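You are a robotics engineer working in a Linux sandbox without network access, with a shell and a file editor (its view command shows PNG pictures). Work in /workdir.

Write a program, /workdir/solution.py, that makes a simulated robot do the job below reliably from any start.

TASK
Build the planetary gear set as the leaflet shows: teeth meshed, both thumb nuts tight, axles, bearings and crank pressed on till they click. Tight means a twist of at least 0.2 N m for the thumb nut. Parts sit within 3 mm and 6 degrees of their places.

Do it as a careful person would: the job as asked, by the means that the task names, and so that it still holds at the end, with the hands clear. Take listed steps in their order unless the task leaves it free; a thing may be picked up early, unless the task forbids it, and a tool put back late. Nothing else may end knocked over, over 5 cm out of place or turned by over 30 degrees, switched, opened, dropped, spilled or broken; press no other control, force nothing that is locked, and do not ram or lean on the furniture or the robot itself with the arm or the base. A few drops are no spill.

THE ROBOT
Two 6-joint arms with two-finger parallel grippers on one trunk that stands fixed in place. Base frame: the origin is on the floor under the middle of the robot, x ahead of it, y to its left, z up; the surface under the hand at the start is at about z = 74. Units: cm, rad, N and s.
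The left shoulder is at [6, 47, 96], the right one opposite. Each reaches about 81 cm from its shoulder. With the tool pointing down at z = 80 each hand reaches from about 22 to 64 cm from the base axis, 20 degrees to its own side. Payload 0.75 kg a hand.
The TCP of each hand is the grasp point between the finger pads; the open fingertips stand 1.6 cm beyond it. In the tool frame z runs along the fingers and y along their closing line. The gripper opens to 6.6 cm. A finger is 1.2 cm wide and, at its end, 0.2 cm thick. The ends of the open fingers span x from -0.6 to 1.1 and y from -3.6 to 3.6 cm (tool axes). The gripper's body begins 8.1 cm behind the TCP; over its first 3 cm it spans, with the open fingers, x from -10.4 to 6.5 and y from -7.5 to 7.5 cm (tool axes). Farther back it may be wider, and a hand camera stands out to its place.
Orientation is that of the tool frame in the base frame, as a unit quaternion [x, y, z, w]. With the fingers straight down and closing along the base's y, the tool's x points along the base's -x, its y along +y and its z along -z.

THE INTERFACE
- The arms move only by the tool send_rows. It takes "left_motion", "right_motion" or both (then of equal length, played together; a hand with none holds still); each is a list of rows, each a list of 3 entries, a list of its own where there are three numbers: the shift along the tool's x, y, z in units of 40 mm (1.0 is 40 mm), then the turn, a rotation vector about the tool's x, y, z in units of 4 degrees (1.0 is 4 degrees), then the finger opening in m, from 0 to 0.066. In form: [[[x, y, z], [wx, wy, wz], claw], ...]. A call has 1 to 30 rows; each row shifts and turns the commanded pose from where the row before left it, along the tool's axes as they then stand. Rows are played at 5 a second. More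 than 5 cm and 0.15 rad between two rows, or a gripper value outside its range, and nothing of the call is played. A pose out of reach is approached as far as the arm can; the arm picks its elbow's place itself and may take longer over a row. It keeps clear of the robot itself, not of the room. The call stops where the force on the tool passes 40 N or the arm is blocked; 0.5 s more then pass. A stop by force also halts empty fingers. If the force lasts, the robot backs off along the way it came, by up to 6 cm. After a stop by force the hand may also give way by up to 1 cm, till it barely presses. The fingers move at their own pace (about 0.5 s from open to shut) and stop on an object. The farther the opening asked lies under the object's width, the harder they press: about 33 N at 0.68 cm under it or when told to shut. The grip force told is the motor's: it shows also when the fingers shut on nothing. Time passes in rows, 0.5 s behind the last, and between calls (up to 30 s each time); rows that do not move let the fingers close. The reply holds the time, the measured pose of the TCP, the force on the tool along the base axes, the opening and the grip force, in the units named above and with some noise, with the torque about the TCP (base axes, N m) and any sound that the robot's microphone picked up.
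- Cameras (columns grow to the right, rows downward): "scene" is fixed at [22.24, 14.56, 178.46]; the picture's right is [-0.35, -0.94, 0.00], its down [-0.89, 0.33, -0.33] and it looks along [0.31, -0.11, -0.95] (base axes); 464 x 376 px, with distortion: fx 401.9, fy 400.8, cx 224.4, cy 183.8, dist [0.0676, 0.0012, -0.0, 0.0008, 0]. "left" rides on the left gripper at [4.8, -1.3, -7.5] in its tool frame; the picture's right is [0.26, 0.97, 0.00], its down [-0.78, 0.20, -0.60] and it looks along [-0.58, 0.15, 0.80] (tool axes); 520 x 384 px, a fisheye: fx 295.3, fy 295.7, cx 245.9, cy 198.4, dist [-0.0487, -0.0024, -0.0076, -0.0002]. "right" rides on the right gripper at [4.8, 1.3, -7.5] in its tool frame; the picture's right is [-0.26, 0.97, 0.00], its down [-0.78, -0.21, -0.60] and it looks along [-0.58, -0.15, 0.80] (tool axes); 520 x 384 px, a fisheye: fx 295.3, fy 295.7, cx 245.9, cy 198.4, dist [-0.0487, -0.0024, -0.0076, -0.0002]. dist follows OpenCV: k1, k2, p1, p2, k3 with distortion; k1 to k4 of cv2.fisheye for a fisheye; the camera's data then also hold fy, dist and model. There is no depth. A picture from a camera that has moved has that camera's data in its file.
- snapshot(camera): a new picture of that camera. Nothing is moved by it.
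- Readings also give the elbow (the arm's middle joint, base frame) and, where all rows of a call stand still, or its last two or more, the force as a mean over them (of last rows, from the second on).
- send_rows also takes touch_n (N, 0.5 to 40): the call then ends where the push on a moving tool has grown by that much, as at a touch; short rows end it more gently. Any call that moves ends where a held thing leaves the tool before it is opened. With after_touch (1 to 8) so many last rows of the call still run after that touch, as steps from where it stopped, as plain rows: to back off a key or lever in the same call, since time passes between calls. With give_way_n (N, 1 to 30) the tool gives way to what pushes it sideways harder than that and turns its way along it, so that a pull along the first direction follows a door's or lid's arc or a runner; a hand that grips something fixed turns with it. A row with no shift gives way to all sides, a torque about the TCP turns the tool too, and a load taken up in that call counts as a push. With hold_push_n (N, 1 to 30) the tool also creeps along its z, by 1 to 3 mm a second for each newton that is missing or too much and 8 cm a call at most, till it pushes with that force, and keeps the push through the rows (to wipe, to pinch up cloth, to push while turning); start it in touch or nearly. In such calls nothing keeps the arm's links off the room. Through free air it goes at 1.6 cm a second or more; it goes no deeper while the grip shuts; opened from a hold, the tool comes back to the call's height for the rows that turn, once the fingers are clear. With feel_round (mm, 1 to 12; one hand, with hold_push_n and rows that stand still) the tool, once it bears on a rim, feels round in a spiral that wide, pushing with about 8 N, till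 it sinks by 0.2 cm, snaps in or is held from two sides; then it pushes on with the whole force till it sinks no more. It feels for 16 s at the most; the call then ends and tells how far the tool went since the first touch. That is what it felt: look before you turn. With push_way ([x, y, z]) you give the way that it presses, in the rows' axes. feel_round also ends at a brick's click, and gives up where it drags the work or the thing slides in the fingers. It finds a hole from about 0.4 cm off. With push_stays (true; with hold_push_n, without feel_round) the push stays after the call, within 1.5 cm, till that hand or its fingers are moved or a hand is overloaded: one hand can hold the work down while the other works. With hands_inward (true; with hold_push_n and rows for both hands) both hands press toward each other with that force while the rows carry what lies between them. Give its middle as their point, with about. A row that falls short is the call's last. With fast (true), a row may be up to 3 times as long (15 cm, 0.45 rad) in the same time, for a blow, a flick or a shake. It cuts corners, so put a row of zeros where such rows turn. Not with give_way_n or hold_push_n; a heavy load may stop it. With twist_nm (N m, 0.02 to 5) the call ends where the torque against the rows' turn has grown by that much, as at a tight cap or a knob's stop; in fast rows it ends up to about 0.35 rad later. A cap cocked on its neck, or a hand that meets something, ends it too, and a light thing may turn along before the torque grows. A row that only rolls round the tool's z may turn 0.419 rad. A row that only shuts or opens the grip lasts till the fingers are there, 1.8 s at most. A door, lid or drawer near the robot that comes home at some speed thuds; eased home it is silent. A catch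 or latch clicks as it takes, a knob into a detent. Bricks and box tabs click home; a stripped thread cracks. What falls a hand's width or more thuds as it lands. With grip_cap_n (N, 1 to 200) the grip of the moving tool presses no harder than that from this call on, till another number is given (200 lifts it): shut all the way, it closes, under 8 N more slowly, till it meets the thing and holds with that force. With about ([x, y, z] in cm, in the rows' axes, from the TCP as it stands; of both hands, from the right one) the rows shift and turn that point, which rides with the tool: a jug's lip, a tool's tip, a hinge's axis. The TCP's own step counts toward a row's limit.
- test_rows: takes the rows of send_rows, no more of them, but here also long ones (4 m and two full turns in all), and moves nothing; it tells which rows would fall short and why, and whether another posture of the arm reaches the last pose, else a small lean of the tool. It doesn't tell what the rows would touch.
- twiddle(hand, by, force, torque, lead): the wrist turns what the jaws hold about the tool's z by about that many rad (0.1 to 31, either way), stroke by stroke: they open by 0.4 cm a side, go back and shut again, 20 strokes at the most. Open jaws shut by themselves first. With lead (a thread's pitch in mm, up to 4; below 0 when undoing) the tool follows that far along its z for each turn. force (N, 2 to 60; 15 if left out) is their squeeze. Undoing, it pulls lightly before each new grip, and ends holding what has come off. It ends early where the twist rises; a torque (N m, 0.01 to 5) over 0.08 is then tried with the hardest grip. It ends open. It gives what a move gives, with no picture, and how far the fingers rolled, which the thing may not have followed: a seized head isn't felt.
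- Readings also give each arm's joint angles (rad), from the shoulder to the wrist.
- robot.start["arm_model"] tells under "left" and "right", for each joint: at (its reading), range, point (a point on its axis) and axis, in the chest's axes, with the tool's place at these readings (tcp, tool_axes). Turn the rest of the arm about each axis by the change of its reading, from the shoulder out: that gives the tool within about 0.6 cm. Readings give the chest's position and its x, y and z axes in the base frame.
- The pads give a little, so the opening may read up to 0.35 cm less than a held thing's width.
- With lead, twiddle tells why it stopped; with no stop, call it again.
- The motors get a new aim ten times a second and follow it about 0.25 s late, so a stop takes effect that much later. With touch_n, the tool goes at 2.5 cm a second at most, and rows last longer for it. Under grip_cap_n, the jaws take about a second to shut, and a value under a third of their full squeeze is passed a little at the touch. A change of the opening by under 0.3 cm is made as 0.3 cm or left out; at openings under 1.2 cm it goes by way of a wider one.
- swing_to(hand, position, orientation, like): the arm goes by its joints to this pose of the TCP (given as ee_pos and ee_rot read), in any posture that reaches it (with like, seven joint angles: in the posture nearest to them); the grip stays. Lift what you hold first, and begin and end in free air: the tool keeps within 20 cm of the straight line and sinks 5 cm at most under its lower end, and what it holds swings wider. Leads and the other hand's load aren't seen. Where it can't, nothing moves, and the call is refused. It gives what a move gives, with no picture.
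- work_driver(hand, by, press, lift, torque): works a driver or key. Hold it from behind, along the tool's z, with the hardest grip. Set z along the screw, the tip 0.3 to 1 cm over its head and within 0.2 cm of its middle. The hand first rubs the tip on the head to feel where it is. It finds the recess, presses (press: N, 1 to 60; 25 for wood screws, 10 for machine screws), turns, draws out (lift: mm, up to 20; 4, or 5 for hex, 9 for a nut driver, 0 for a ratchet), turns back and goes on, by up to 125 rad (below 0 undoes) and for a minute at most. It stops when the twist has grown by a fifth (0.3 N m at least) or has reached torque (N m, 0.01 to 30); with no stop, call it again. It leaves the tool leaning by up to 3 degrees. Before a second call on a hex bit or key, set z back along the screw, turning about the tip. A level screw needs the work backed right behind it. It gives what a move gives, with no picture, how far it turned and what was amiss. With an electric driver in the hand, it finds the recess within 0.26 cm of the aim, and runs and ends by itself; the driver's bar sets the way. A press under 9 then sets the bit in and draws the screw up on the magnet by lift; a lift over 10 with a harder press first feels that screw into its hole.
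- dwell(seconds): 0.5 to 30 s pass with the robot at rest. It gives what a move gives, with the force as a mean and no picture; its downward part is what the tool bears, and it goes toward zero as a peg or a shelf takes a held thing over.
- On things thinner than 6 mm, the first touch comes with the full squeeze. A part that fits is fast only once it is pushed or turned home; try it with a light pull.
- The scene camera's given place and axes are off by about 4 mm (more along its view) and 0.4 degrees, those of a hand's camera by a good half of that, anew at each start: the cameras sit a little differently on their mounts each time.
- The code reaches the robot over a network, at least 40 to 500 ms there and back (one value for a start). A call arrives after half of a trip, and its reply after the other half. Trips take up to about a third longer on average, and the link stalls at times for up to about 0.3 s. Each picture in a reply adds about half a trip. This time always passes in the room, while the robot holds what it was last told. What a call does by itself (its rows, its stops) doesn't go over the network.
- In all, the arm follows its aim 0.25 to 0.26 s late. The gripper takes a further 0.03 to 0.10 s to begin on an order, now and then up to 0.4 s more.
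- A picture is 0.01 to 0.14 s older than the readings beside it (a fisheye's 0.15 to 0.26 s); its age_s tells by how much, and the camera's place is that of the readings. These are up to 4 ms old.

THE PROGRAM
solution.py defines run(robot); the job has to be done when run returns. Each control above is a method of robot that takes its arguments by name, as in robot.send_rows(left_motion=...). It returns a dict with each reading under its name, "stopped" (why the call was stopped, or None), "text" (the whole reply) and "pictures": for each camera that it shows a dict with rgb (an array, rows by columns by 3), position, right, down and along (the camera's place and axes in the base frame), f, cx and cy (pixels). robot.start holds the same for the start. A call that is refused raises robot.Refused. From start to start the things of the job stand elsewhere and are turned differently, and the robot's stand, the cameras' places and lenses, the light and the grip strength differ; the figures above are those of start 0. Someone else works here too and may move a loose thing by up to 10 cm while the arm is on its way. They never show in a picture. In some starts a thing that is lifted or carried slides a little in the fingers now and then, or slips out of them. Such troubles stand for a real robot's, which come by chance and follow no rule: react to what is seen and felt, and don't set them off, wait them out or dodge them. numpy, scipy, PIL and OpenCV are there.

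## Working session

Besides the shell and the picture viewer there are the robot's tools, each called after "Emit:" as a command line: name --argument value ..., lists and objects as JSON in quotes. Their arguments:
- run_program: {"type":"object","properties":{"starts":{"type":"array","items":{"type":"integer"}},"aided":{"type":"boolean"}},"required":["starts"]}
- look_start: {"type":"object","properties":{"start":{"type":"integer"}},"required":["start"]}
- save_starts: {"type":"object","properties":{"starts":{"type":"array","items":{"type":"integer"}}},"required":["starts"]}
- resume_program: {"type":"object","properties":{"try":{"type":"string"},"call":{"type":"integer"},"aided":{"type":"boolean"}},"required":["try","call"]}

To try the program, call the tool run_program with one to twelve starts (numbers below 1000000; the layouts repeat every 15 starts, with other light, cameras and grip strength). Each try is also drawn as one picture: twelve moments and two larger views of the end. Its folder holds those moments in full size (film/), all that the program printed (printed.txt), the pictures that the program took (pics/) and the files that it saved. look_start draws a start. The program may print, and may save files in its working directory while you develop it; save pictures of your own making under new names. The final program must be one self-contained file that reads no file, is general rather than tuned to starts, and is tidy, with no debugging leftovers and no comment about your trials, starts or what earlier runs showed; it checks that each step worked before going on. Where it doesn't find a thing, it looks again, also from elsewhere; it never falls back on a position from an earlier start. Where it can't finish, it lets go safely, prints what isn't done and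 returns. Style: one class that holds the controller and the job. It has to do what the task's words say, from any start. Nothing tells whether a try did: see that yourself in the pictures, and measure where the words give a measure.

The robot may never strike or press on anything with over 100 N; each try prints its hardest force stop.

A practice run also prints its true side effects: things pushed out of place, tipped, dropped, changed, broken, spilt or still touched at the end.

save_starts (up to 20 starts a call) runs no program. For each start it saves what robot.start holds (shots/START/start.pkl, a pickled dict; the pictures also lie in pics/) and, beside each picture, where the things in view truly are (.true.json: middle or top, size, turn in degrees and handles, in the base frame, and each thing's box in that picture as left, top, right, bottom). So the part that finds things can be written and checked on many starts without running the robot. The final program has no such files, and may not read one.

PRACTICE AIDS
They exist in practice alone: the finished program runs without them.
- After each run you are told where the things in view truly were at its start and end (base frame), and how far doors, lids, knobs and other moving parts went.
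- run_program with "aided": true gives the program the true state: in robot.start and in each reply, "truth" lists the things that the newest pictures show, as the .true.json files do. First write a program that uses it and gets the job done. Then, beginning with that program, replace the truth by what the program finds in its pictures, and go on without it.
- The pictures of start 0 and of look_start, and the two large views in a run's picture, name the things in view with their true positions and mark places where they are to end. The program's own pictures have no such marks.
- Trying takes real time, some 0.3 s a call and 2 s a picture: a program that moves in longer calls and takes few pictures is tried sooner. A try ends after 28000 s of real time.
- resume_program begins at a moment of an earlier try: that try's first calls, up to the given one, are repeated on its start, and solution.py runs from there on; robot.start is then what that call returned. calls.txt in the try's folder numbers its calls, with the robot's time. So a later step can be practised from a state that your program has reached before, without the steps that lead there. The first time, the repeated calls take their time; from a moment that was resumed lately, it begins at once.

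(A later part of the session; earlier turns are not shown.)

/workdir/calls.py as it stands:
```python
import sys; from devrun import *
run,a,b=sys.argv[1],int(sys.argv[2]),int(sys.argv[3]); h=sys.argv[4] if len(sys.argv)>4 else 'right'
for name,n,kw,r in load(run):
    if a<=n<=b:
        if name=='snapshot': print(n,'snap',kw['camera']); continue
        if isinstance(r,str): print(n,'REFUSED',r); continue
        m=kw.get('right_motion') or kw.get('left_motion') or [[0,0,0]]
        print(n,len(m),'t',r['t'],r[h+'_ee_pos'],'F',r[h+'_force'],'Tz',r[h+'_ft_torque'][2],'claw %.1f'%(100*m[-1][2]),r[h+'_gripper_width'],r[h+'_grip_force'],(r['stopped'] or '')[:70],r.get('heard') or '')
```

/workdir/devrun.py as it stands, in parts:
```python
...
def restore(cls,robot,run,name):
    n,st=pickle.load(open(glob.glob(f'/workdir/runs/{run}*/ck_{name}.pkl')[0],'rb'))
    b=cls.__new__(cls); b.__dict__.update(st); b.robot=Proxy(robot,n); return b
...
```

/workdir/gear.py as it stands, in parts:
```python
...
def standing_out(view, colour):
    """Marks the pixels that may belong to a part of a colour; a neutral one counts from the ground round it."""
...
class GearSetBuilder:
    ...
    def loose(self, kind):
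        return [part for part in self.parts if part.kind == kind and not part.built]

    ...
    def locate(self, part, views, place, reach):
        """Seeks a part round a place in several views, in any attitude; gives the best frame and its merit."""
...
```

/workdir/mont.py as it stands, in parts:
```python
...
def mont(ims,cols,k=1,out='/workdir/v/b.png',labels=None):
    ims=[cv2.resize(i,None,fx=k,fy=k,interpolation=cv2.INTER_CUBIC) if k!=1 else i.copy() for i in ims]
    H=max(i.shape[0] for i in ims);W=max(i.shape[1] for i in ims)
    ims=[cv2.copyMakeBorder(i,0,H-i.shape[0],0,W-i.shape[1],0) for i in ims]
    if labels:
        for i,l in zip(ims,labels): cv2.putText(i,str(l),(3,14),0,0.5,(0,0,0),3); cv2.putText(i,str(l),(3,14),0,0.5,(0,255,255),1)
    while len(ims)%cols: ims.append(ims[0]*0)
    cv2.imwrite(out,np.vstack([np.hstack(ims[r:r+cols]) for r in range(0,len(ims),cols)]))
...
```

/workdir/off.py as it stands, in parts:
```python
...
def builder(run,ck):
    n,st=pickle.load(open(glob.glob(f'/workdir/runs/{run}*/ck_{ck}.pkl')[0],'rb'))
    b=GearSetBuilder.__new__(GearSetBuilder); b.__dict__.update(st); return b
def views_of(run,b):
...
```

```bash
cd /workdir; cat src/c_vision.py
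```

```text
# ---------------------------------------------------------------- seeing

# How much a pixel looks like each colour, from the logarithms of its green and blue shares
# and of its brightness, all counted from the wood of the table.
COLOURS = {
    "steel": lambda g, b, light: 1.6 * np.clip(b, -0.1, 0.5),
    "grey": lambda g, b, light: np.clip(1.2 * b - light, -0.3, 0.9),
    "dark": lambda g, b, light: -light,
    "white": lambda g, b, light: 2.0 * (light + (2 * b - g) / 3),
    "yellow": lambda g, b, light: 1.5 * np.clip(g - b - 1.5 * np.abs(g), -0.25, 0.6),
    "orange": lambda g, b, light: 0.7 * np.clip(-b - 2 * np.abs(g + 0.43), -0.7, 0.9),
    "red": lambda g, b, light: np.clip(-g - 0.1, 0, 0.9),
    "blue": lambda g, b, light: np.clip(b - 0.3, 0, 1.0),
    "green": lambda g, b, light: np.clip(g - 0.05, 0, 0.8),
    "purple": lambda g, b, light: 1.5 * np.clip(np.minimum(b + 0.1, b - 2 * g), 0, 0.6),
}
# The least strength at which a pixel counts as a vivid colour, or else as a neutral one.
VIVID = {"yellow": 0.3, "orange": 0.2, "red": 0.25, "blue": 0.45, "green": 0.3, "purple": 0.42}
NEUTRAL = {"steel": 0.25, "grey": 0.45, "dark": 0.6, "white": 0.4}


def camera_pose(picture):
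    axes = np.array([picture["right"], picture["down"], picture["along"]], float).T
    return pose(picture["position"], Rotation.from_matrix(axes).as_matrix())


def project(view, points):
    """The pixels of points that are given in the camera's frame."""
    x, y, z = np.moveaxis(points, -1, 0)
    k = view["dist"]
    if view["model"] == "fisheye":
        off = np.hypot(x, y) + 1e-12
        angle = np.minimum(np.arctan2(off, z), 1.3)
        a2 = angle ** 2
        scale = angle * (1 + a2 * (k[0] + a2 * (k[1] + a2 * (k[2] + a2 * k[3])))) / off
        x, y = x * scale, y * scale
    else:
        x, y = x / z, y / z
        r2 = x * x + y * y
        scale = 1 + r2 * (k[0] + r2 * (k[1] + r2 * k[4]))
        x, y = (x * scale + 2 * k[2] * x * y + k[3] * (r2 + 2 * x * x),
                y * scale + k[2] * (r2 + 2 * y * y) + 2 * k[3] * x * y)
    return np.stack([view["f"] * x + view["cx"], view["fy"] * y + view["cy"]], axis=-1)


def pixels_of(view, points):
    return project(view, apply(inverse(view["eye"]), points))


def on_level(view, pixels, height):
    """Where the rays through pixels meet the level of that height."""
    lens = np.array([[view["f"], 0, view["cx"]], [0, view["fy"], view["cy"]], [0, 0, 1]])
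    undistort = cv2.fisheye.undistortPoints if view["model"] == "fisheye" else cv2.undistortPoints
    flat = undistort(np.asarray(pixels, float).reshape(-1, 1, 2), lens, np.asarray(view["dist"], float))[:, 0]
    rays = np.c_[flat, np.ones(len(flat))] @ view["eye"][:3, :3].T
    origin = view["eye"][:3, 3]
    return origin + rays * ((height - origin[2]) / np.minimum(rays[:, 2], -1e-3))[:, None]


def sample(image, pixels, outside=None):
    grid = pixels.reshape(len(pixels), -1, 2).astype(np.float32)
    border = cv2.BORDER_REPLICATE if outside is None else cv2.BORDER_CONSTANT
    values = cv2.remap(image, grid, None, cv2.INTER_LINEAR, borderMode=border, borderValue=outside or 0)
    return values.reshape(pixels.shape[:-1] + image.shape[2:])


def make_view(picture, eye):
    """A picture made ready for measuring, taken from the pose eye."""
    view = {key: picture[key] for key in ("f", "fy", "cx", "cy", "dist", "model")}
    smooth = cv2.GaussianBlur(np.asarray(picture["rgb"], np.float32), (0, 0), 0.7)
    rows, columns = np.indices(smooth.shape[:2])
    blind = np.hypot(columns - view["cx"], rows - view["cy"]) > 0.94 * view["f"]
    view.update(eye=eye, rgb=smooth, wood=np.zeros(3), maps={}, blind=blind.astype(np.uint8) * 255)
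    return view


def wood_colour(view):
    """The logarithm of the table's colour in a view, or None where too little of it shows."""
    grid = np.stack(np.meshgrid(np.arange(42.0, 74), np.arange(-55.0, 55), [TABLE]), axis=-1).reshape(-1, 3)
    pixels = pixels_of(view, grid)
    colours = sample(view["rgb"], pixels)[sample(view["blind"], pixels, 255) == 0]
    colours = colours[(colours[:, 0] > 1.25 * colours[:, 2]) & (colours[:, 0] > 70) & (colours[:, 0] < 250)]
    return np.log(np.median(colours, axis=0) + 12) if len(colours) > 60 else None


def shares(view):
    if "shares" not in view["maps"]:
        red, green, blue = np.moveaxis((np.log(view["rgb"] + 12) - view["wood"]).astype(np.float32), -1, 0)
        view["maps"]["shares"] = green - red, blue - red, (red + green + blue) / 3
    return view["maps"]["shares"]


def colour_map(view, colour):
    if colour not in view["maps"]:
        view["maps"][colour] = COLOURS[colour](*shares(view))
    return view["maps"][colour]


def fill(mask, outlines, value=255):
    cv2.fillPoly(mask, [np.round(np.clip(line, -3000, 3000) * 16).astype(np.int32) for line in outlines],
                 float(value), shift=4)


def slices(view, form, frame):
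    """Level cuts through a shape, close enough to cover it in a view: their heights and outlines in pixels."""
    seen, spacing = inverse(view["eye"]) @ frame, 1.5 if lean_of(frame) < 20 else 0.7
    for lines, bottom, top in form["solids"]:
        low, high = ([project(view, apply(seen, np.c_[line, np.full(len(line), z)])) for line in lines]
                     for z in (bottom, top))
        for share in np.linspace(0, 1, int(min(np.abs(high[0] - low[0]).max() / spacing, 120)) + 2):
            yield frame[2, 3] + bottom + share * (top - bottom), [a + share * (b - a) for a, b in zip(low, high)]


def paint(view, form, frame, mask=None):
    """Marks the pixels that a shape covers."""
    mask = np.zeros_like(view["blind"]) if mask is None else mask
    for _, outlines in slices(view, form, frame):
        fill(mask, outlines)
    return mask


def skyline(view, forms):
    """For each pixel, the height at which its ray first meets one of the (shape, frame) pairs."""
    heights = np.zeros(view["blind"].shape, np.float32)
    for height, outlines in sorted((cut for form in forms for cut in slices(view, *form)), key=lambda cut: cut[0]):
        fill(heights, outlines, height)
    return heights


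def paint_fingers(view, mount, opening):
    """Marks the pixels that the fingers of a camera's own hand cover."""
    mask = np.zeros_like(view["blind"])
    for side in (1, -1):
        sections = finger_sections(opening, side)
        pixels = project(view, apply(inverse(mount), np.linspace(sections, np.roll(sections, 1, axis=1), 4)))
        for k in range(len(sections) - 1):
            fill(mask, [cv2.convexHull(pixels[:, k:k + 2].reshape(-1, 2).astype(np.float32))[:, 0]])
    return mask


def edge_pixels(view, seen, points, tangents):
    """The pixels of edge points, and the directions there from the edges' left to their right."""
    pixels = project(view, apply(seen, points))
    along = project(view, apply(seen, points + 0.01 * tangents)) - pixels
    along /= np.linalg.norm(along, axis=1, keepdims=True) + 1e-12
    return pixels, np.c_[-along[:, 1], along[:, 0]]


def outline(view, part, frame):
    """The points, tangents and colours of the edges that a part shows to a view."""
    seen = inverse(view["eye"]) @ frame
    eye = inverse(seen)[:3, 3]
    pieces = []

    def level(line, heights):
        along = np.roll(line, -1, axis=0) - np.roll(line, 1, axis=0)
        along /= np.linalg.norm(along, axis=1, keepdims=True)
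        return np.c_[line, np.broadcast_to(heights, len(line))], np.c_[along, np.zeros(len(line))]

    for lines, bottom, top in part["solids"] if part["colour"] else ():
        for line in lines:
            for height, shown, sense in ((top, eye[2] > top, 1), (bottom, eye[2] < bottom, -1)):
                points, along = level(line, height)
                facing = ((eye - points) * np.cross(along, UP)).sum(axis=1)
                rim = (facing > 0) != shown
                pieces.append((points[rim], along[rim] * (sense if shown else -sense)))
            heights = np.arange(bottom + 0.12, top - 0.05, 0.16)
            for k in np.flatnonzero((facing > 0) != (np.roll(facing, 1) > 0)) if len(line) <= 60 else ():
                corner = line[k] if abs(facing[k]) < abs(facing[k - 1]) else line[k - 1]
                pieces.append((np.c_[np.tile(corner, (len(heights), 1)), heights],
                               np.tile(-UP if facing[k] > 0 else UP, (len(heights), 1))))
    edges = [(np.zeros((0, 3)), np.zeros((0, 3)), np.zeros(0, object))]
    if pieces:
        points, tangents = (np.vstack(column) for column in zip(*pieces))
        pixels, normals = edge_pixels(view, seen, points, tangents)
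        covered = paint(view, part, frame)
        keep = (sample(covered, pixels + 2.2 * normals) < 60) & (sample(covered, pixels - 1.2 * normals) > 190)
        edges.append((points[keep], tangents[keep], np.full(keep.sum(), part["colour"], object)))
    for line, height, colour in part["marks"]:
        if eye[2] > height:
            edges.append((*level(line, height), np.full(len(line), colour, object)))
    return tuple(np.concatenate(column) for column in zip(*edges))


def contrast(view, colours, inner, outer):
    out = np.zeros(inner.shape[:-1], np.float32)
    for colour in set(colours):
        mine = colours == colour
        if colour == "any":
            ratio = (sample(view["rgb"], inner[mine]) + 12) / (sample(view["rgb"], outer[mine]) + 12)
            out[mine] = 0.5 * np.minimum(np.linalg.norm(np.log(ratio), axis=-1), 0.45)
        else:
            out[mine] = sample(colour_map(view, colour), inner[mine]) - sample(colour_map(view, colour), outer[mine])
    return out


def find_edges(view, colours, pixels, normals, reach):
    """How far along each normal the best edge lies, and whether there is one."""
    steps = np.arange(-reach, reach + 0.01, 0.5)
    line = pixels[:, None] + steps[:, None] * normals[:, None]
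    drop = contrast(view, colours, line - normals[:, None], line + normals[:, None])
    best = np.argmax(np.minimum(drop, 0.25 + 0.3 * drop) * (1 - 0.3 * (steps / reach) ** 2), axis=1)
    across = steps[best, None] + np.arange(-2.5, 2.51, 0.5)
    profile = sample(view["rgb"], pixels[:, None] + across[..., None] * normals[:, None])
    change = profile[:, :1] - profile[:, -1:]
    inside = ((profile - profile[:, -1:]) * change).sum(axis=2) / ((change ** 2).sum(axis=2) + 1e-6)
    offsets = steps[best] + 0.5 * np.clip(inside[:, 1:-1], 0, 1).sum(axis=1) - 2.25
    return offsets, drop[np.arange(len(best)), best] > 0.09


def best_shift(view, colours, pixels, normals, reach):
    """The shift in the picture that lays an outline best onto edges."""
    steps = np.linspace(-reach, reach, 2 * int(reach / 1.5) + 1)
    shifts = np.stack(np.meshgrid(steps, steps), axis=-1).reshape(-1, 2)
    grid = pixels[:, None] + shifts
    drop = contrast(view, colours, grid - 1.5 * normals[:, None], grid + 1.5 * normals[:, None])
    score = np.clip(drop, -0.1, 0.4).sum(axis=0) * (1 - 0.15 * (shifts ** 2).sum(axis=1) / reach ** 2)
    return shifts[np.argmax(score)]


def fit_edges(view, edges_at, guess, doubt, search=0, blind=None):
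    """Moves a frame until its edges lie on those of the picture.

    doubt is the covariance of the guess along and about the base's axes, search how many pixels it
    may be off. The edges of one colour may all seem a little wider or narrower than they are.
    Gives the frame, the share of the edge points in sight that were found, their number, and the
    doubt that is left.
    """
    blind = view["blind"] if blind is None else view["blind"] | blind
    blind = cv2.dilate(blind, np.ones((5, 5), np.uint8))
    to_eye, frame = inverse(view["eye"]), guess
    for stage, reach in enumerate(([search] if search else []) + [5, 3, 2, 2]):
        points, tangents, colours = edges_at(frame)
        pixels, normals = edge_pixels(view, to_eye @ frame, points, tangents) if len(points) else (points, points)
        shown = sample(blind, pixels, 255) == 0 if len(points) else np.zeros(0, bool)
        if shown.sum() < 8:
            return guess, 0.0, 0, doubt
        points, colours, pixels, normals = points[shown], colours[shown], pixels[shown], normals[shown]
        if search and stage == 0:
            goals, found = pixels + best_shift(view, colours, pixels, normals, search), np.ones(len(points), bool)
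        else:
            offsets, found = find_edges(view, colours, pixels, normals, reach)
            goals = pixels + offsets[:, None] * normals
        trust = found / (0.25 ** 2 * max(1.0, found.sum() / 20))
        groups = (colours[:, None] == np.array(sorted(set(colours)), object)).astype(float)
        widths = np.zeros(groups.shape[1])
        prior = block_diag(np.linalg.inv(doubt), np.eye(len(widths)) / 0.4 ** 2)
        for _ in range(4):
            world = apply(frame, points)
            pixels = project(view, apply(to_eye, world))
            miss = ((goals - pixels) * normals).sum(axis=1) - groups @ widths
            slope = np.stack([((project(view, apply(to_eye, world + 1e-3 * axis)) - pixels) * normals).sum(axis=1)
                              for axis in np.eye(3)], axis=1) / 1e-3
            slope = np.c_[slope, np.cross(world - frame[:3, 3], slope), groups]
            weight = trust / (1 + (miss / (0.35 * reach if reach > 2 else 0.7)) ** 2) ** 2
            left = np.linalg.inv(slope.T @ (slope * weight[:, None]) + prior)
            step = left @ (slope.T @ (weight * miss) + prior @ np.r_[difference(guess, frame), -widths])
            frame, widths = moved(frame, step[:6]), widths + step[6:]
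    good = found & (np.abs(miss) < 0.9)
    return frame, good.mean(), int(good.sum()), left[:6, :6]


def part_doubt(frame, slack, rise, lean, spin):
    """The covariance of a part that may be off sideways and in height, lean, and be turned about its own axis."""
    along = np.outer(frame[:3, 2], frame[:3, 2])
    return block_diag(np.diag(np.square([slack, slack, rise])), lean ** 2 * (np.eye(3) - along) + spin ** 2 * along)


def fit_part(view, form, guess, doubt, search=0, blind=None):
    return fit_edges(view, lambda frame: outline(view, form, frame), guess, doubt, search, blind)


def joint_outline(view, forms, cover, origin):
    """The edges that several (shape, frame) pairs show past all that may cover them, in the frame origin."""
    heights, edges = skyline(view, forms + cover), []
    for form, frame in forms:
        points, tangents, colours = outline(view, form, frame)
        if len(points):
            pixels, normals = edge_pixels(view, inverse(view["eye"]) @ frame, points, tangents)
            before = np.maximum(*(sample(heights, pixels + off * normals) for off in (2.2, 4.0)))
            shown = before < apply(frame, points)[:, 2] + 0.2
            local = inverse(origin) @ frame
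            edges.append((apply(local, points[shown]), tangents[shown] @ local[:3, :3].T, colours[shown]))
    return tuple(np.concatenate(column) for column in zip(*edges))


def peg_turn(view, crank):
    """How far the peg is turned from the x of a crank's frame, and how clearly its dark side shows there."""
    eye = apply(inverse(crank), view["eye"][:3, 3])
    turns, scores = np.radians(np.arange(0, 360, 0.5)), []
    for angle in turns:
        foot = rot_z(angle) @ PEG
        facing = np.arctan2(eye[1] - foot[1], eye[0] - foot[0])
        side = [foot + 0.27 * heading(facing + off) + z * UP for off in np.linspace(-1, 1, 5) for z in (0.1, 0.2, 0.3)]
        disc = [foot + 0.44 * heading(facing + off) for off in np.linspace(-1.9, 1.9, 15)]
        light = sample(shares(view)[2], pixels_of(view, apply(crank, [side, disc]))).mean(axis=1)
        scores.append(light[1] - light[0])
    return turns[np.argmax(scores)], max(scores)


def vivid(view):
    return np.any([colour_map(view, colour) > least for colour, least in VIVID.items()], axis=0)


def blobs(view, colour):
    """The patches of a colour, each cut off at half its own strength, as lists of pixels."""
    strength, barred = colour_map(view, colour), view["blind"] > 0
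    if colour in NEUTRAL:
        barred |= vivid(view)
    if colour == "white":
        strength = strength - cv2.medianBlur(np.clip(strength * 100, 0, 255).astype(np.uint8), 61) / 100
    lit = (strength > {**VIVID, **NEUTRAL}[colour]) & ~barred
    count, labels, boxes, _ = cv2.connectedComponentsWithStats(lit.astype(np.uint8))
    for label, (left, top, width, height, area) in enumerate(boxes):
        if label and area >= 6:
            box = np.s_[top:top + height, left:left + width]
            inside = np.where(labels[box] == label, strength[box], 0)
            strong = inside > 0.5 * np.percentile(inside[inside > 0], 85)
            count, pieces = cv2.connectedComponents(strong.astype(np.uint8))
            for piece in np.flatnonzero(np.bincount(pieces[strong]) >= 6):
                yield np.argwhere(pieces == piece)[:, ::-1] + [left, top]


def match(view, form, frame, pixels):
    """Shifts a shape onto a blob; gives its frame and the share of their pixels that both have."""
    level = frame[2, 3] + form["height"] / 2
    for last in (False, False, True):
        covered = paint(view, form, frame) & ~view["blind"]
        if not covered.any():
            return frame, 0.0
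        if not last:
            seen, drawn = on_level(view, [pixels.mean(axis=0), cv2.findNonZero(covered).mean(axis=(0, 1))], level)
            frame = shifted(frame, seen - drawn)
    both = np.count_nonzero(covered[pixels[:, 1], pixels[:, 0]])
    return frame, both / (len(pixels) + np.count_nonzero(covered) - both)


def sightings(view, kind, height=TABLE):
    """The (frame, likeness) pairs of all that looks like an upright part with its foot at a height."""
    form, found = SHAPES[kind], []
    for pixels in blobs(view, form["colour"]):
        spots = on_level(view, pixels[::len(pixels) // 400 + 1], height + form["height"] / 2)[:, :2]
        spread, axes = np.linalg.eigh(np.cov(spots.T))
        x, y = spots.mean(axis=0)
        size = np.sqrt(max(spread[1], 0)) / max(form["radius"], form["height"] / 3)
        if BENCH[0, 0] < x < BENCH[1, 0] and BENCH[0, 1] < y < BENCH[1, 1] and 0.15 < size < 2.0:
            yaw = wrap(np.arctan2(axes[1, 1], axes[0, 1]) + np.pi / 2, np.pi) - np.pi / 2
            found.append(match(view, form, upright(x, y, height, yaw), pixels))
    return sorted(found, key=lambda pair: -pair[1])


def standing_out(view, colour):
    """Marks the pixels that may belong to a part of a colour; a neutral one counts from the ground round it."""
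    key = "lit", colour
    if key not in view["maps"]:
        if colour in VIVID:
            lit = colour_map(view, colour) > 0.7 * VIVID[colour]
        else:
            levels = np.clip(128 + 50 * colour_map(view, colour or "white"), 0, 255).astype(np.uint8)
            compare = cv2.subtract if colour else cv2.absdiff
            lit = (compare(levels, cv2.medianBlur(levels, 81)) > 8) & ~vivid(view)
        view["maps"][key] = cv2.dilate(lit.astype(np.uint8), np.ones((7, 7), np.uint8))
    return view["maps"][key]


def likely_frames(views, form_at, axes, feet):
    """Of a shape turned by the axes, with its foot at any of many places: the best (score, frame) of each patch."""
    form = form_at(pose(feet[0], axes))
    corners = np.vstack([np.c_[lines[0], np.full(len(lines[0]), z)]
                         for lines, bottom, top in form["solids"] for z in (bottom + 0.1, top - 0.1)])
    core = corners[np.linspace(0, len(corners) - 2, 9).astype(int)] * [0.8, 0.8, 1]
    misses, hits = np.zeros((2, len(feet)))
    for view in views:
        pixels = pixels_of(view, feet + (core @ axes.T)[:, None])
        shown, lit = sample(view["masked"], pixels, 255) == 0, sample(standing_out(view, form["colour"]), pixels) > 0
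        misses, hits = misses + (shown & ~lit).sum(axis=0), hits + (shown & lit).sum(axis=0)
    feet = feet[(hits >= 12) & (misses <= 0.15 * hits)]
    patches = np.floor(feet[:, :2] / 4) @ [1000, 1]
    for patch in np.unique(patches):
        mine, scores = feet[patches == patch], []
        for view in views:
            frame = pose(mine.mean(axis=0), axes)
            points, tangents, colours = outline(view, form_at(frame), frame)
            if len(points):
                normals = edge_pixels(view, inverse(view["eye"]) @ frame, points, tangents)[1][:, None]
                pixels = pixels_of(view, mine + (points @ axes.T)[:, None])
                drop = np.clip(contrast(view, colours, pixels - 2 * normals, pixels + 2 * normals) / 0.2, -0.3, 1)
                scores.append(np.where(sample(view["masked"], pixels, 255) == 0, drop, 0.3))
        if scores:
            scores = np.vstack(scores).mean(axis=0)
            yield scores.max(), pose(mine[np.argmax(scores)], axes)


def fit_views(views, form, frame, doubt):
    """Fits a shape to several views at once; gives the share of its edges that they show there, and its frame."""
    play = np.diag(np.square([0.06] * 3 + [0.004] * 3))
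    for view in views:
        frame, _, _, doubt = fit_part(view, form, frame, doubt + play, 0, view["masked"])
    fits = [fit_part(view, form, frame, play, 0, view["masked"]) for view in views]
    found = sorted(share * count / (count + 8) for _, share, count, _ in fits)
    return 0.6 * found[-2] + 0.4 * np.mean(found), frame


def rack_frame(view, sun):
    """The rack's frame, from the sun gear in it and the turn at which steel shows in all its other places, or None."""
    steel = [[[x, y, z + share * SHAPES[kind]["height"]] for share in (0.35, 0.55, 0.75, 0.95)]
             for kind in ("axle", "bearing") for x, y, z in RACK[kind]]
    frames = [upright(*sun[:2, 3], TABLE, yaw) @ pose(-np.array(RACK["sun"][0]) * [1, 1, 0])
              for yaw in np.radians(np.arange(360))]
    strength = cv2.morphologyEx(colour_map(view, "steel"), cv2.MORPH_TOPHAT, np.ones((31, 31), np.uint8))
    strength = cv2.GaussianBlur(strength * (cv2.dilate(view["blind"], np.ones((13, 13), np.uint8)) == 0), (0, 0), 2)
    scores = sample(strength, pixels_of(view, np.array([apply(frame, steel) for frame in frames])), 0.0)
    scores = np.clip(scores, 0, 0.4).mean(axis=2)
    best = np.argmax(np.sqrt(scores).sum(axis=1))
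    return frames[best] if np.count_nonzero(scores[best] > 0.12) >= 5 else None


def table_front(view):
    """How clearly the scene shows the table's front edge, and at which x."""
    xs = np.arange(BENCH[0, 0] - 2, BENCH[0, 0] + 12, 0.25)
    grid = np.stack(np.meshgrid(xs, np.arange(-35.0, 30), [TABLE], indexing="ij"), axis=-1)[:, :, 0]
    colours = np.log(sample(view["rgb"], pixels_of(view, grid)) + 12)
    steps = np.percentile(np.linalg.norm(colours[4:] - colours[:-4], axis=-1), 40, axis=1)
    return steps.max(), xs[2 + np.argmax(steps)]
```

```bash
cd /workdir; cat off.py t1.py; python3 calls.py 041_start1/ 360 440 2>/dev/null | grep -n snap | tr '\n' ' '; grep -n "def load" -A8 devrun.py
```

```text
"""Offline helpers: views of a run, overlays."""
import sys; sys.path.insert(0,'/workdir')
import gear; from gear import *
from devrun import *
from mont import mont
import pickle,glob
class Dummy:
    def __init__(s,start): s.start=start; s.Refused=Exception
def builder(run,ck):
    n,st=pickle.load(open(glob.glob(f'/workdir/runs/{run}*/ck_{ck}.pkl')[0],'rb'))
    b=GearSetBuilder.__new__(GearSetBuilder); b.__dict__.update(st); return b
def views_of(run,b):
    out=[]; last=None
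    for name,n,kw,r in load(run):
        if name!='snapshot':
            if isinstance(r,dict) and 'left_ee_pos' in r: last=r
            continue
        cam=kw['camera']; p=r['pictures'][cam]
        def mk(cam=cam,p=p,last=last,n=n):
            b.reply=last
            if cam=='scene': v=make_view(p,camera_pose(p))
            else:
                reading=camera_pose(p)@inverse(b.given_mount[cam]); tool=b.corrected(cam,reading)
                v=make_view(p,tool@b.mount[cam]); v.update(reading=reading,tool=tool,rim=v['blind'])
                v['blind']=v['rim']|paint_fingers(v,b.mount[cam],last[cam+'_gripper_width'])
            w=b.wood.get(cam); v['wood']=wood_colour(v) if w is None else w; v['raw']=p['rgb']; v['cam']=cam; v['n']=n
            return v
        out.append(mk)
    return out
def overlay(v,items,size=None,k=5,at=None,dots=True):
    """items: list of (part, frame)"""
    c=pixels_of(v,apply(items[0][1],[0,0,items[0][0]['height']/2]) if at is None else at)
    if size is None:
        m=paint(v,*items[0]); ys,xs=np.nonzero(m); size=int(max(np.ptp(xs),np.ptp(ys))/2+10) if len(xs) else 40
    k=min(k,200/size)
    A=np.array([[-k,0,k*(c[0]+size)],[0,-k,k*(c[1]+size)]]) if v['cam']!='scene' else np.array([[k,0,k*(size-c[0])],[0,k,k*(size-c[1])]])
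    im=cv2.warpAffine(np.ascontiguousarray(v['raw'][...,::-1]),A,(int(2*size*k),)*2,flags=cv2.INTER_CUBIC)
    for part,f in items if dots else ():
        P,T,C=outline(v,part,f)
        for u in pixels_of(v,apply(f,P))@A[:,:2].T+A[:,2]:
            if np.all(np.abs(u)<5000): cv2.circle(im,(int(u[0]*16),int(u[1]*16)),14,(255,0,255) if part['colour'] in('green','yellow') else (0,255,0),-1,cv2.LINE_AA,4)
    return im
def refine(views,guesses,make,p0,spread=(1,1,1e-3,1e-4,1e-4,.3),steps=None):
    """shared shape parameters by least squares on edge offsets"""
    p=np.array(p0,float); fr=[fit_part(v,make(p),g,spread,search=20)[0] for v,g in zip(views,guesses)]
    for it in range(6):
        JJ=np.eye(len(p))*1.0; Jr=np.zeros(len(p)); rs=[]
        for i,v in enumerate(views):
            part=make(p); fr[i],share,n,_=fit_part(v,part,fr[i],spread)
            P,T,C=outline(v,part,fr[i]); pix,nr=edge_pixels(v,inverse(v['eye'])@fr[i],P,T)
            ok=sample(cv2.dilate(v['blind'],np.ones((5,5),np.uint8)),pix,255)==0; P,C,pix,nr=P[ok],C[ok],pix[ok],nr[ok]
            off,found=find_edges(v,C,pix,nr,3); cols=[]
            for j in range(len(p)):
                q=p.copy(); q[j]+=0.02; P2,T2,C2=outline(v,make(q),fr[i]); pix2=pixels_of(v,apply(fr[i],P2))
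                d=np.linalg.norm(P[:,None]-P2[None],axis=2); m=d.argmin(1); cols.append(((pix2[m]-pix)*nr).sum(1)/0.02*(d.min(1)<0.035))
            J=np.array(cols).T; W=apply(fr[i],P)
            N=np.stack([((pixels_of(v,W+1e-3*a)-pix)*nr).sum(1)/1e-3 for a in np.eye(3)[:2]],1)
            w=np.sqrt(found/(1+(off/0.8)**2)**2); J,N,r=J*w[:,None],N*w[:,None],off*w
            Pn=np.eye(len(r))-N@np.linalg.pinv(N); JJ+=J.T@Pn@J; Jr+=J.T@Pn@r; rs.append(np.median(np.abs(off[found])))
        p+=np.clip(np.linalg.solve(JJ,Jr),-.15,.15)
    return p,fr,np.array(rs)
def draw_plate(v,b,k=2):
    edges,blind,info=b.debug
    im=cv2.resize(np.ascontiguousarray(v['raw'][...,::-1]),None,fx=k,fy=k,interpolation=cv2.INTER_CUBIC)
    bl=cv2.dilate(v['blind']|blind,np.ones((5,5),np.uint8)); pix=pixels_of(v,apply(b.plate.frame,edges[0]))
    for u,ok in zip(pix,sample(bl,pix,255)==0):
        if ok: cv2.circle(im,tuple(int(x) for x in (u*k+(k-1)/2)*16),16,(0,255,0),-1,cv2.LINE_AA,4)
    return cv2.rotate(im,cv2.ROTATE_180)
from drops import *
import time
ims=[];lab=[]
for run,i,b,part,views,T in events(sys.argv[1:]):
    mend(b); b.trace=lambda *a: None; t0=time.time(); was=part.frame
    f,m=b.locate(part,views,part.frame[:3,3],13); fits,options=b.debug
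    f=was if f is None else f
    form=b.form_of(part.kind,f); mid=apply(f,[0,0,form['height']/2])
    far=[(s,np.linalg.norm(apply(g,[0,0,form['height']/2])-mid),g[:3,2]@f[:3,2]) for g,s in fits]
    t=min(T,key=lambda t: apart(t['centre'],mid)) if T else None
    print(run,i,part.kind,'%.2f rival %.2f flip %.2f lean %3.0f n %d'%(m,max([s for s,d,c in far if d>1],default=0),max([s for s,d,c in far if d<1 and c<.7],default=0),lean_of(f),len(options)),mid,(np.array(t['centre'])-mid,t['tilt']) if t else '', '%.1fs'%(time.time()-t0))
    for v in views[:2]: ims.append(overlay(v,[(form,f)],size=48,k=1.6)); lab.append(f'{run[5:]}-{i}')
mont(ims,10,1,labels=lab)
14:def load(run):
15-    out=[]; f=open(glob.glob(f'/workdir/runs/{run}*/log.pkl')[0],'rb')
16-    while True:
17-        try: out.append(pickle.load(f))
18-        except EOFError: return out
19-def state(b): return {k:v for k,v in b.__dict__.items() if k!='robot' and not callable(v)}
20-def checkpoint(b,name):
21-    pickle.dump((b.robot.n,state(b)),open(f'ck_{name}.pkl','wb')); say('CHECKPOINT',name,b.robot.n)
22-def restore(cls,robot,run,name):
```

```bash
cd /workdir; python3 - <<'E'
import re
for f in ('devrun.py','off.py'):
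    s=open(f).read()
    s=s.replace("glob.glob(f'/workdir/runs/{run}*/log.pkl')[0]","sorted(glob.glob(f'/workdir/runs/{run}*/log.pkl'),key=len)[0]").replace("glob.glob(f'/workdir/runs/{run}*/ck_{ck}.pkl')[0]","sorted(glob.glob(f'/workdir/runs/{run}*/ck_{ck}.pkl'),key=len)[0]").replace("glob.glob(f'/workdir/runs/{run}*/ck_{name}.pkl')[0]","sorted(glob.glob(f'/workdir/runs/{run}*/ck_{name}.pkl'),key=len)[0]")
    open(f,'w').write(s)
E
sed -n 1,45p devrun.py; python3 calls.py 041_start4 1020 1045 | grep snap | tr '\n' ' '; python3 calls.py 041_start1 330 440 | grep snap | tr '\n' ' '
```

```text
"""Logging proxy, checkpoints."""
import pickle, time, numpy as np, glob, copy, os
np.set_printoptions(precision=2,suppress=True,linewidth=200)
class Proxy:
    def __init__(s,robot,n0=0):
        s.r=robot; s.start=robot.start; s.Refused=robot.Refused; s.n=n0; s.f=open('log.pkl','wb'); pickle.dump(('start',0,{},robot.start),s.f); s.last=robot.start
    def __getattr__(s,name):
        def call(**kw):
            try: r=getattr(s.r,name)(**kw)
            except s.r.Refused as e:
                pickle.dump((name,s.n,kw,str(e)),s.f); raise
            s.n+=1; s.last=r; pickle.dump((name,s.n,kw,r),s.f); s.f.flush(); return r
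        return call
def load(run):
    out=[]; f=open(sorted(glob.glob(f'/workdir/runs/{run}*/log.pkl'),key=len)[0],'rb')
    while True:
        try: out.append(pickle.load(f))
        except EOFError: return out
def state(b): return {k:v for k,v in b.__dict__.items() if k!='robot' and not callable(v)}
def checkpoint(b,name):
    pickle.dump((b.robot.n,state(b)),open(f'ck_{name}.pkl','wb')); say('CHECKPOINT',name,b.robot.n)
def restore(cls,robot,run,name):
    n,st=pickle.load(open(sorted(glob.glob(f'/workdir/runs/{run}*/ck_{name}.pkl'),key=len)[0],'rb'))
    b=cls.__new__(cls); b.__dict__.update(st); b.robot=Proxy(robot,n); return b
def say(*a):
    with open('say.txt','a') as f: print(*a,file=f)
def extra(r):
    return ' | '.join(l for l in r['text'].split('\n') if not l.startswith(('t:','left_','right_','chest','left joints','right joints')))
def truth(b,name=None):
    r=b.robot.snapshot(camera='scene'); return [t for t in r['truth'] if name is None or t['name']==name]
def tr(T,name): return [t for t in T if t['name']==name]
def show(b,h,tag,ref=None):
    r=b.reply; t=b.tips(h); say(tag,'tips',t if ref is None else t-ref,'aim-meas',(b.aim[h]-b.reading(h))[:3,3],'F',np.array(r[h+'_force']),'T',r[h+'_ft_torque'],'w',r[h+'_gripper_width'],r[h+'_grip_force'],r['stopped'] or '',extra(r)[:300])

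def tracer(b):
    b.trace=lambda *a: say('   ',*[np.round(x,1) if isinstance(x,(np.ndarray,list)) else round(x,2) if isinstance(x,float) else x for x in a],extra(b.reply)[:150] if a[0]!='spot' else '')
KIND={'gear set base':'plate','planet gear':'planet','ring gear':'ring','sun gear':'sun','bridge bar':'bridge','spacer sleeve':'sleeve','shaft collar':'collar','planet axle':'axle','ball bearing':'bearing','thumb nut':'nut'}
def mend(b):
    import gear
    ortho=lambda f: gear.pose(f[:3,3],gear.Rotation.from_matrix(f[:3,:3]).as_matrix())
    b.clicked=False
    for p in b.parts:
        for k,v in vars(gear.new_part('',None)).items():
            if not hasattr(p,k): setattr(p,k,v)
    F=b.plate.frame; b.plate.frame=ortho(F)
1029 snap right 1032 snap right 1035 snap right 1038 snap right 1041 snap right 1044 snap right 337 snap right 340 snap right 343 snap right 347 snap right 352 snap right 357 snap right 362 snap right 365 snap right 385 snap right 390 snap right 411 snap right 416 snap right 419 snap right 422 snap right 426 snap right 431 snap right 436 snap right 440 snap right 
```

```bash
cd /workdir; python3 calls.py 041_start1 388 412 | cut -c1-110; python3 - <<'E'
from off import *
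b=builder('041_start4','12'); b.trace=lambda *a:None
V=[v() for v in views_of('041_start4',b) if v.__defaults__[3] in (1029,1032,1035)]
part=b.loose('bridge')[0]; part.lost=True
f,m=b.locate(part,V,np.array([40.6,-1.2,75]),13); print(m,len(b.debug[1]),b.front)
ims=[]
for v in V: ims+= [np.ascontiguousarray(v['raw'][::-1,::-1,::-1]), cv2.cvtColor((standing_out(v,'orange')*160+v['masked']//3)[::-1,::-1].astype(np.uint8).copy(),cv2.COLOR_GRAY2BGR)]
b=builder('041_start1','0')
V=[v() for v in views_of('041_start1',b) if v.__defaults__[3] in (385,390,411,416,419,426)]
ims+=[np.ascontiguousarray(v['raw'][::-1,::-1,::-1]) for v in V]
mont(ims,4,.7)
E
```

```text
388 7 t 650.3 [45.84, -50.29, 77.26] F [-2.1, 1.0, 0.7] Tz 0.08 claw 2.6 2.57 0.0  
389 1 t 651.2 [45.86, -50.3, 77.25] F [-1.8, 0.1, 1.6] Tz 0.07 claw 2.6 2.57 0.0  
390 snap right
391 4 t 653.1 [45.68, -50.64, 76.59] F [-1.4, 0.4, 1.9] Tz 0.01 claw 2.6 2.57 0.1  
392 4 t 654.6 [45.73, -50.67, 76.5] F [-0.8, -0.5, 1.6] Tz 0.07 claw 2.6 2.57 0.2  
393 4 t 656.1 [45.57, -50.44, 76.21] F [-1.9, 1.5, 0.4] Tz -0.06 claw 2.6 2.57 0.1  
394 1 t 657.2 [45.57, -50.42, 76.2] F [-2.7, 0.8, 0.6] Tz -0.02 claw 0.0 0.62 32.2  
395 7 t 659.4 [45.44, -50.34, 78.66] F [2.3, -1.4, -3.2] Tz -0.05 claw 0.0 0.62 32.5  
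396 5 t 661.1 [45.45, -50.38, 88.36] F [1.1, -0.2, -3.2] Tz -0.09 claw 0.0 0.62 33.4  
397 30 t 667.8 [47.44, -49.17, 87.95] F [-3.4, 1.9, -0.1] Tz -0.1 claw 0.0 0.66 33.0  
398 9 t 670.4 [47.78, -48.95, 87.93] F [-3.5, 1.2, 0.7] Tz -0.1 claw 0.0 0.66 33.0  
399 6 t 672.4 [47.68, -48.71, 78.14] F [-2.9, 0.7, 1.5] Tz 0.04 claw 0.0 0.66 32.7  
400 4 t 673.9 [47.89, -48.91, 77.74] F [-3.0, 1.1, 1.4] Tz 0.06 claw 0.0 0.66 33.2  
401 4 t 675.5 [47.71, -48.85, 77.51] F [-1.6, 0.0, 0.5] Tz -0.06 claw 0.0 0.66 32.7  
402 4 t 677.0 [47.8, -48.89, 77.44] F [-0.9, 0.2, 1.6] Tz 0.04 claw 0.0 0.66 32.6  
403 4 t 678.6 [47.67, -48.83, 77.27] F [1.2, -0.1, 1.0] Tz 0.03 claw 0.0 0.66 32.5  
404 6 t 680.5 [47.52, -48.81, 77.14] F [0.1, 0.2, 1.2] Tz 0.01 claw 0.0 0.66 32.8  
405 1 t 681.6 [47.43, -48.77, 77.08] F [0.7, -0.4, 0.4] Tz 0.04 claw 1.8 1.76 0.0  
406 7 t 683.7 [47.05, -48.67, 80.12] F [4.8, -1.2, -2.6] Tz -0.06 claw 1.8 1.76 0.0  
407 4 t 685.3 [46.6, -48.62, 87.62] F [0.7, -0.2, -3.1] Tz -0.05 claw 6.6 6.55 0.0  
408 20 t 690.0 [47.23, -47.88, 88.98] F [4.6, -0.3, -1.5] Tz -0.01 claw 6.6 6.55 0.1  
409 3 t 691.4 [47.0, -47.58, 84.59] F [0.1, 0.2, 2.2] Tz -0.01 claw 6.6 6.55 0.0  
410 1 t 692.3 [47.01, -47.59, 84.51] F [0.5, -0.6, 1.8] Tz -0.03 claw 6.6 6.55 0.1  
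411 snap right
412 3 t 694.0 [47.15, -47.58, 86.48] F [1.1, -0.2, -2.7] Tz 0.01 claw 6.6 6.55 0.1  
0.0 0 38.086869666068885
```

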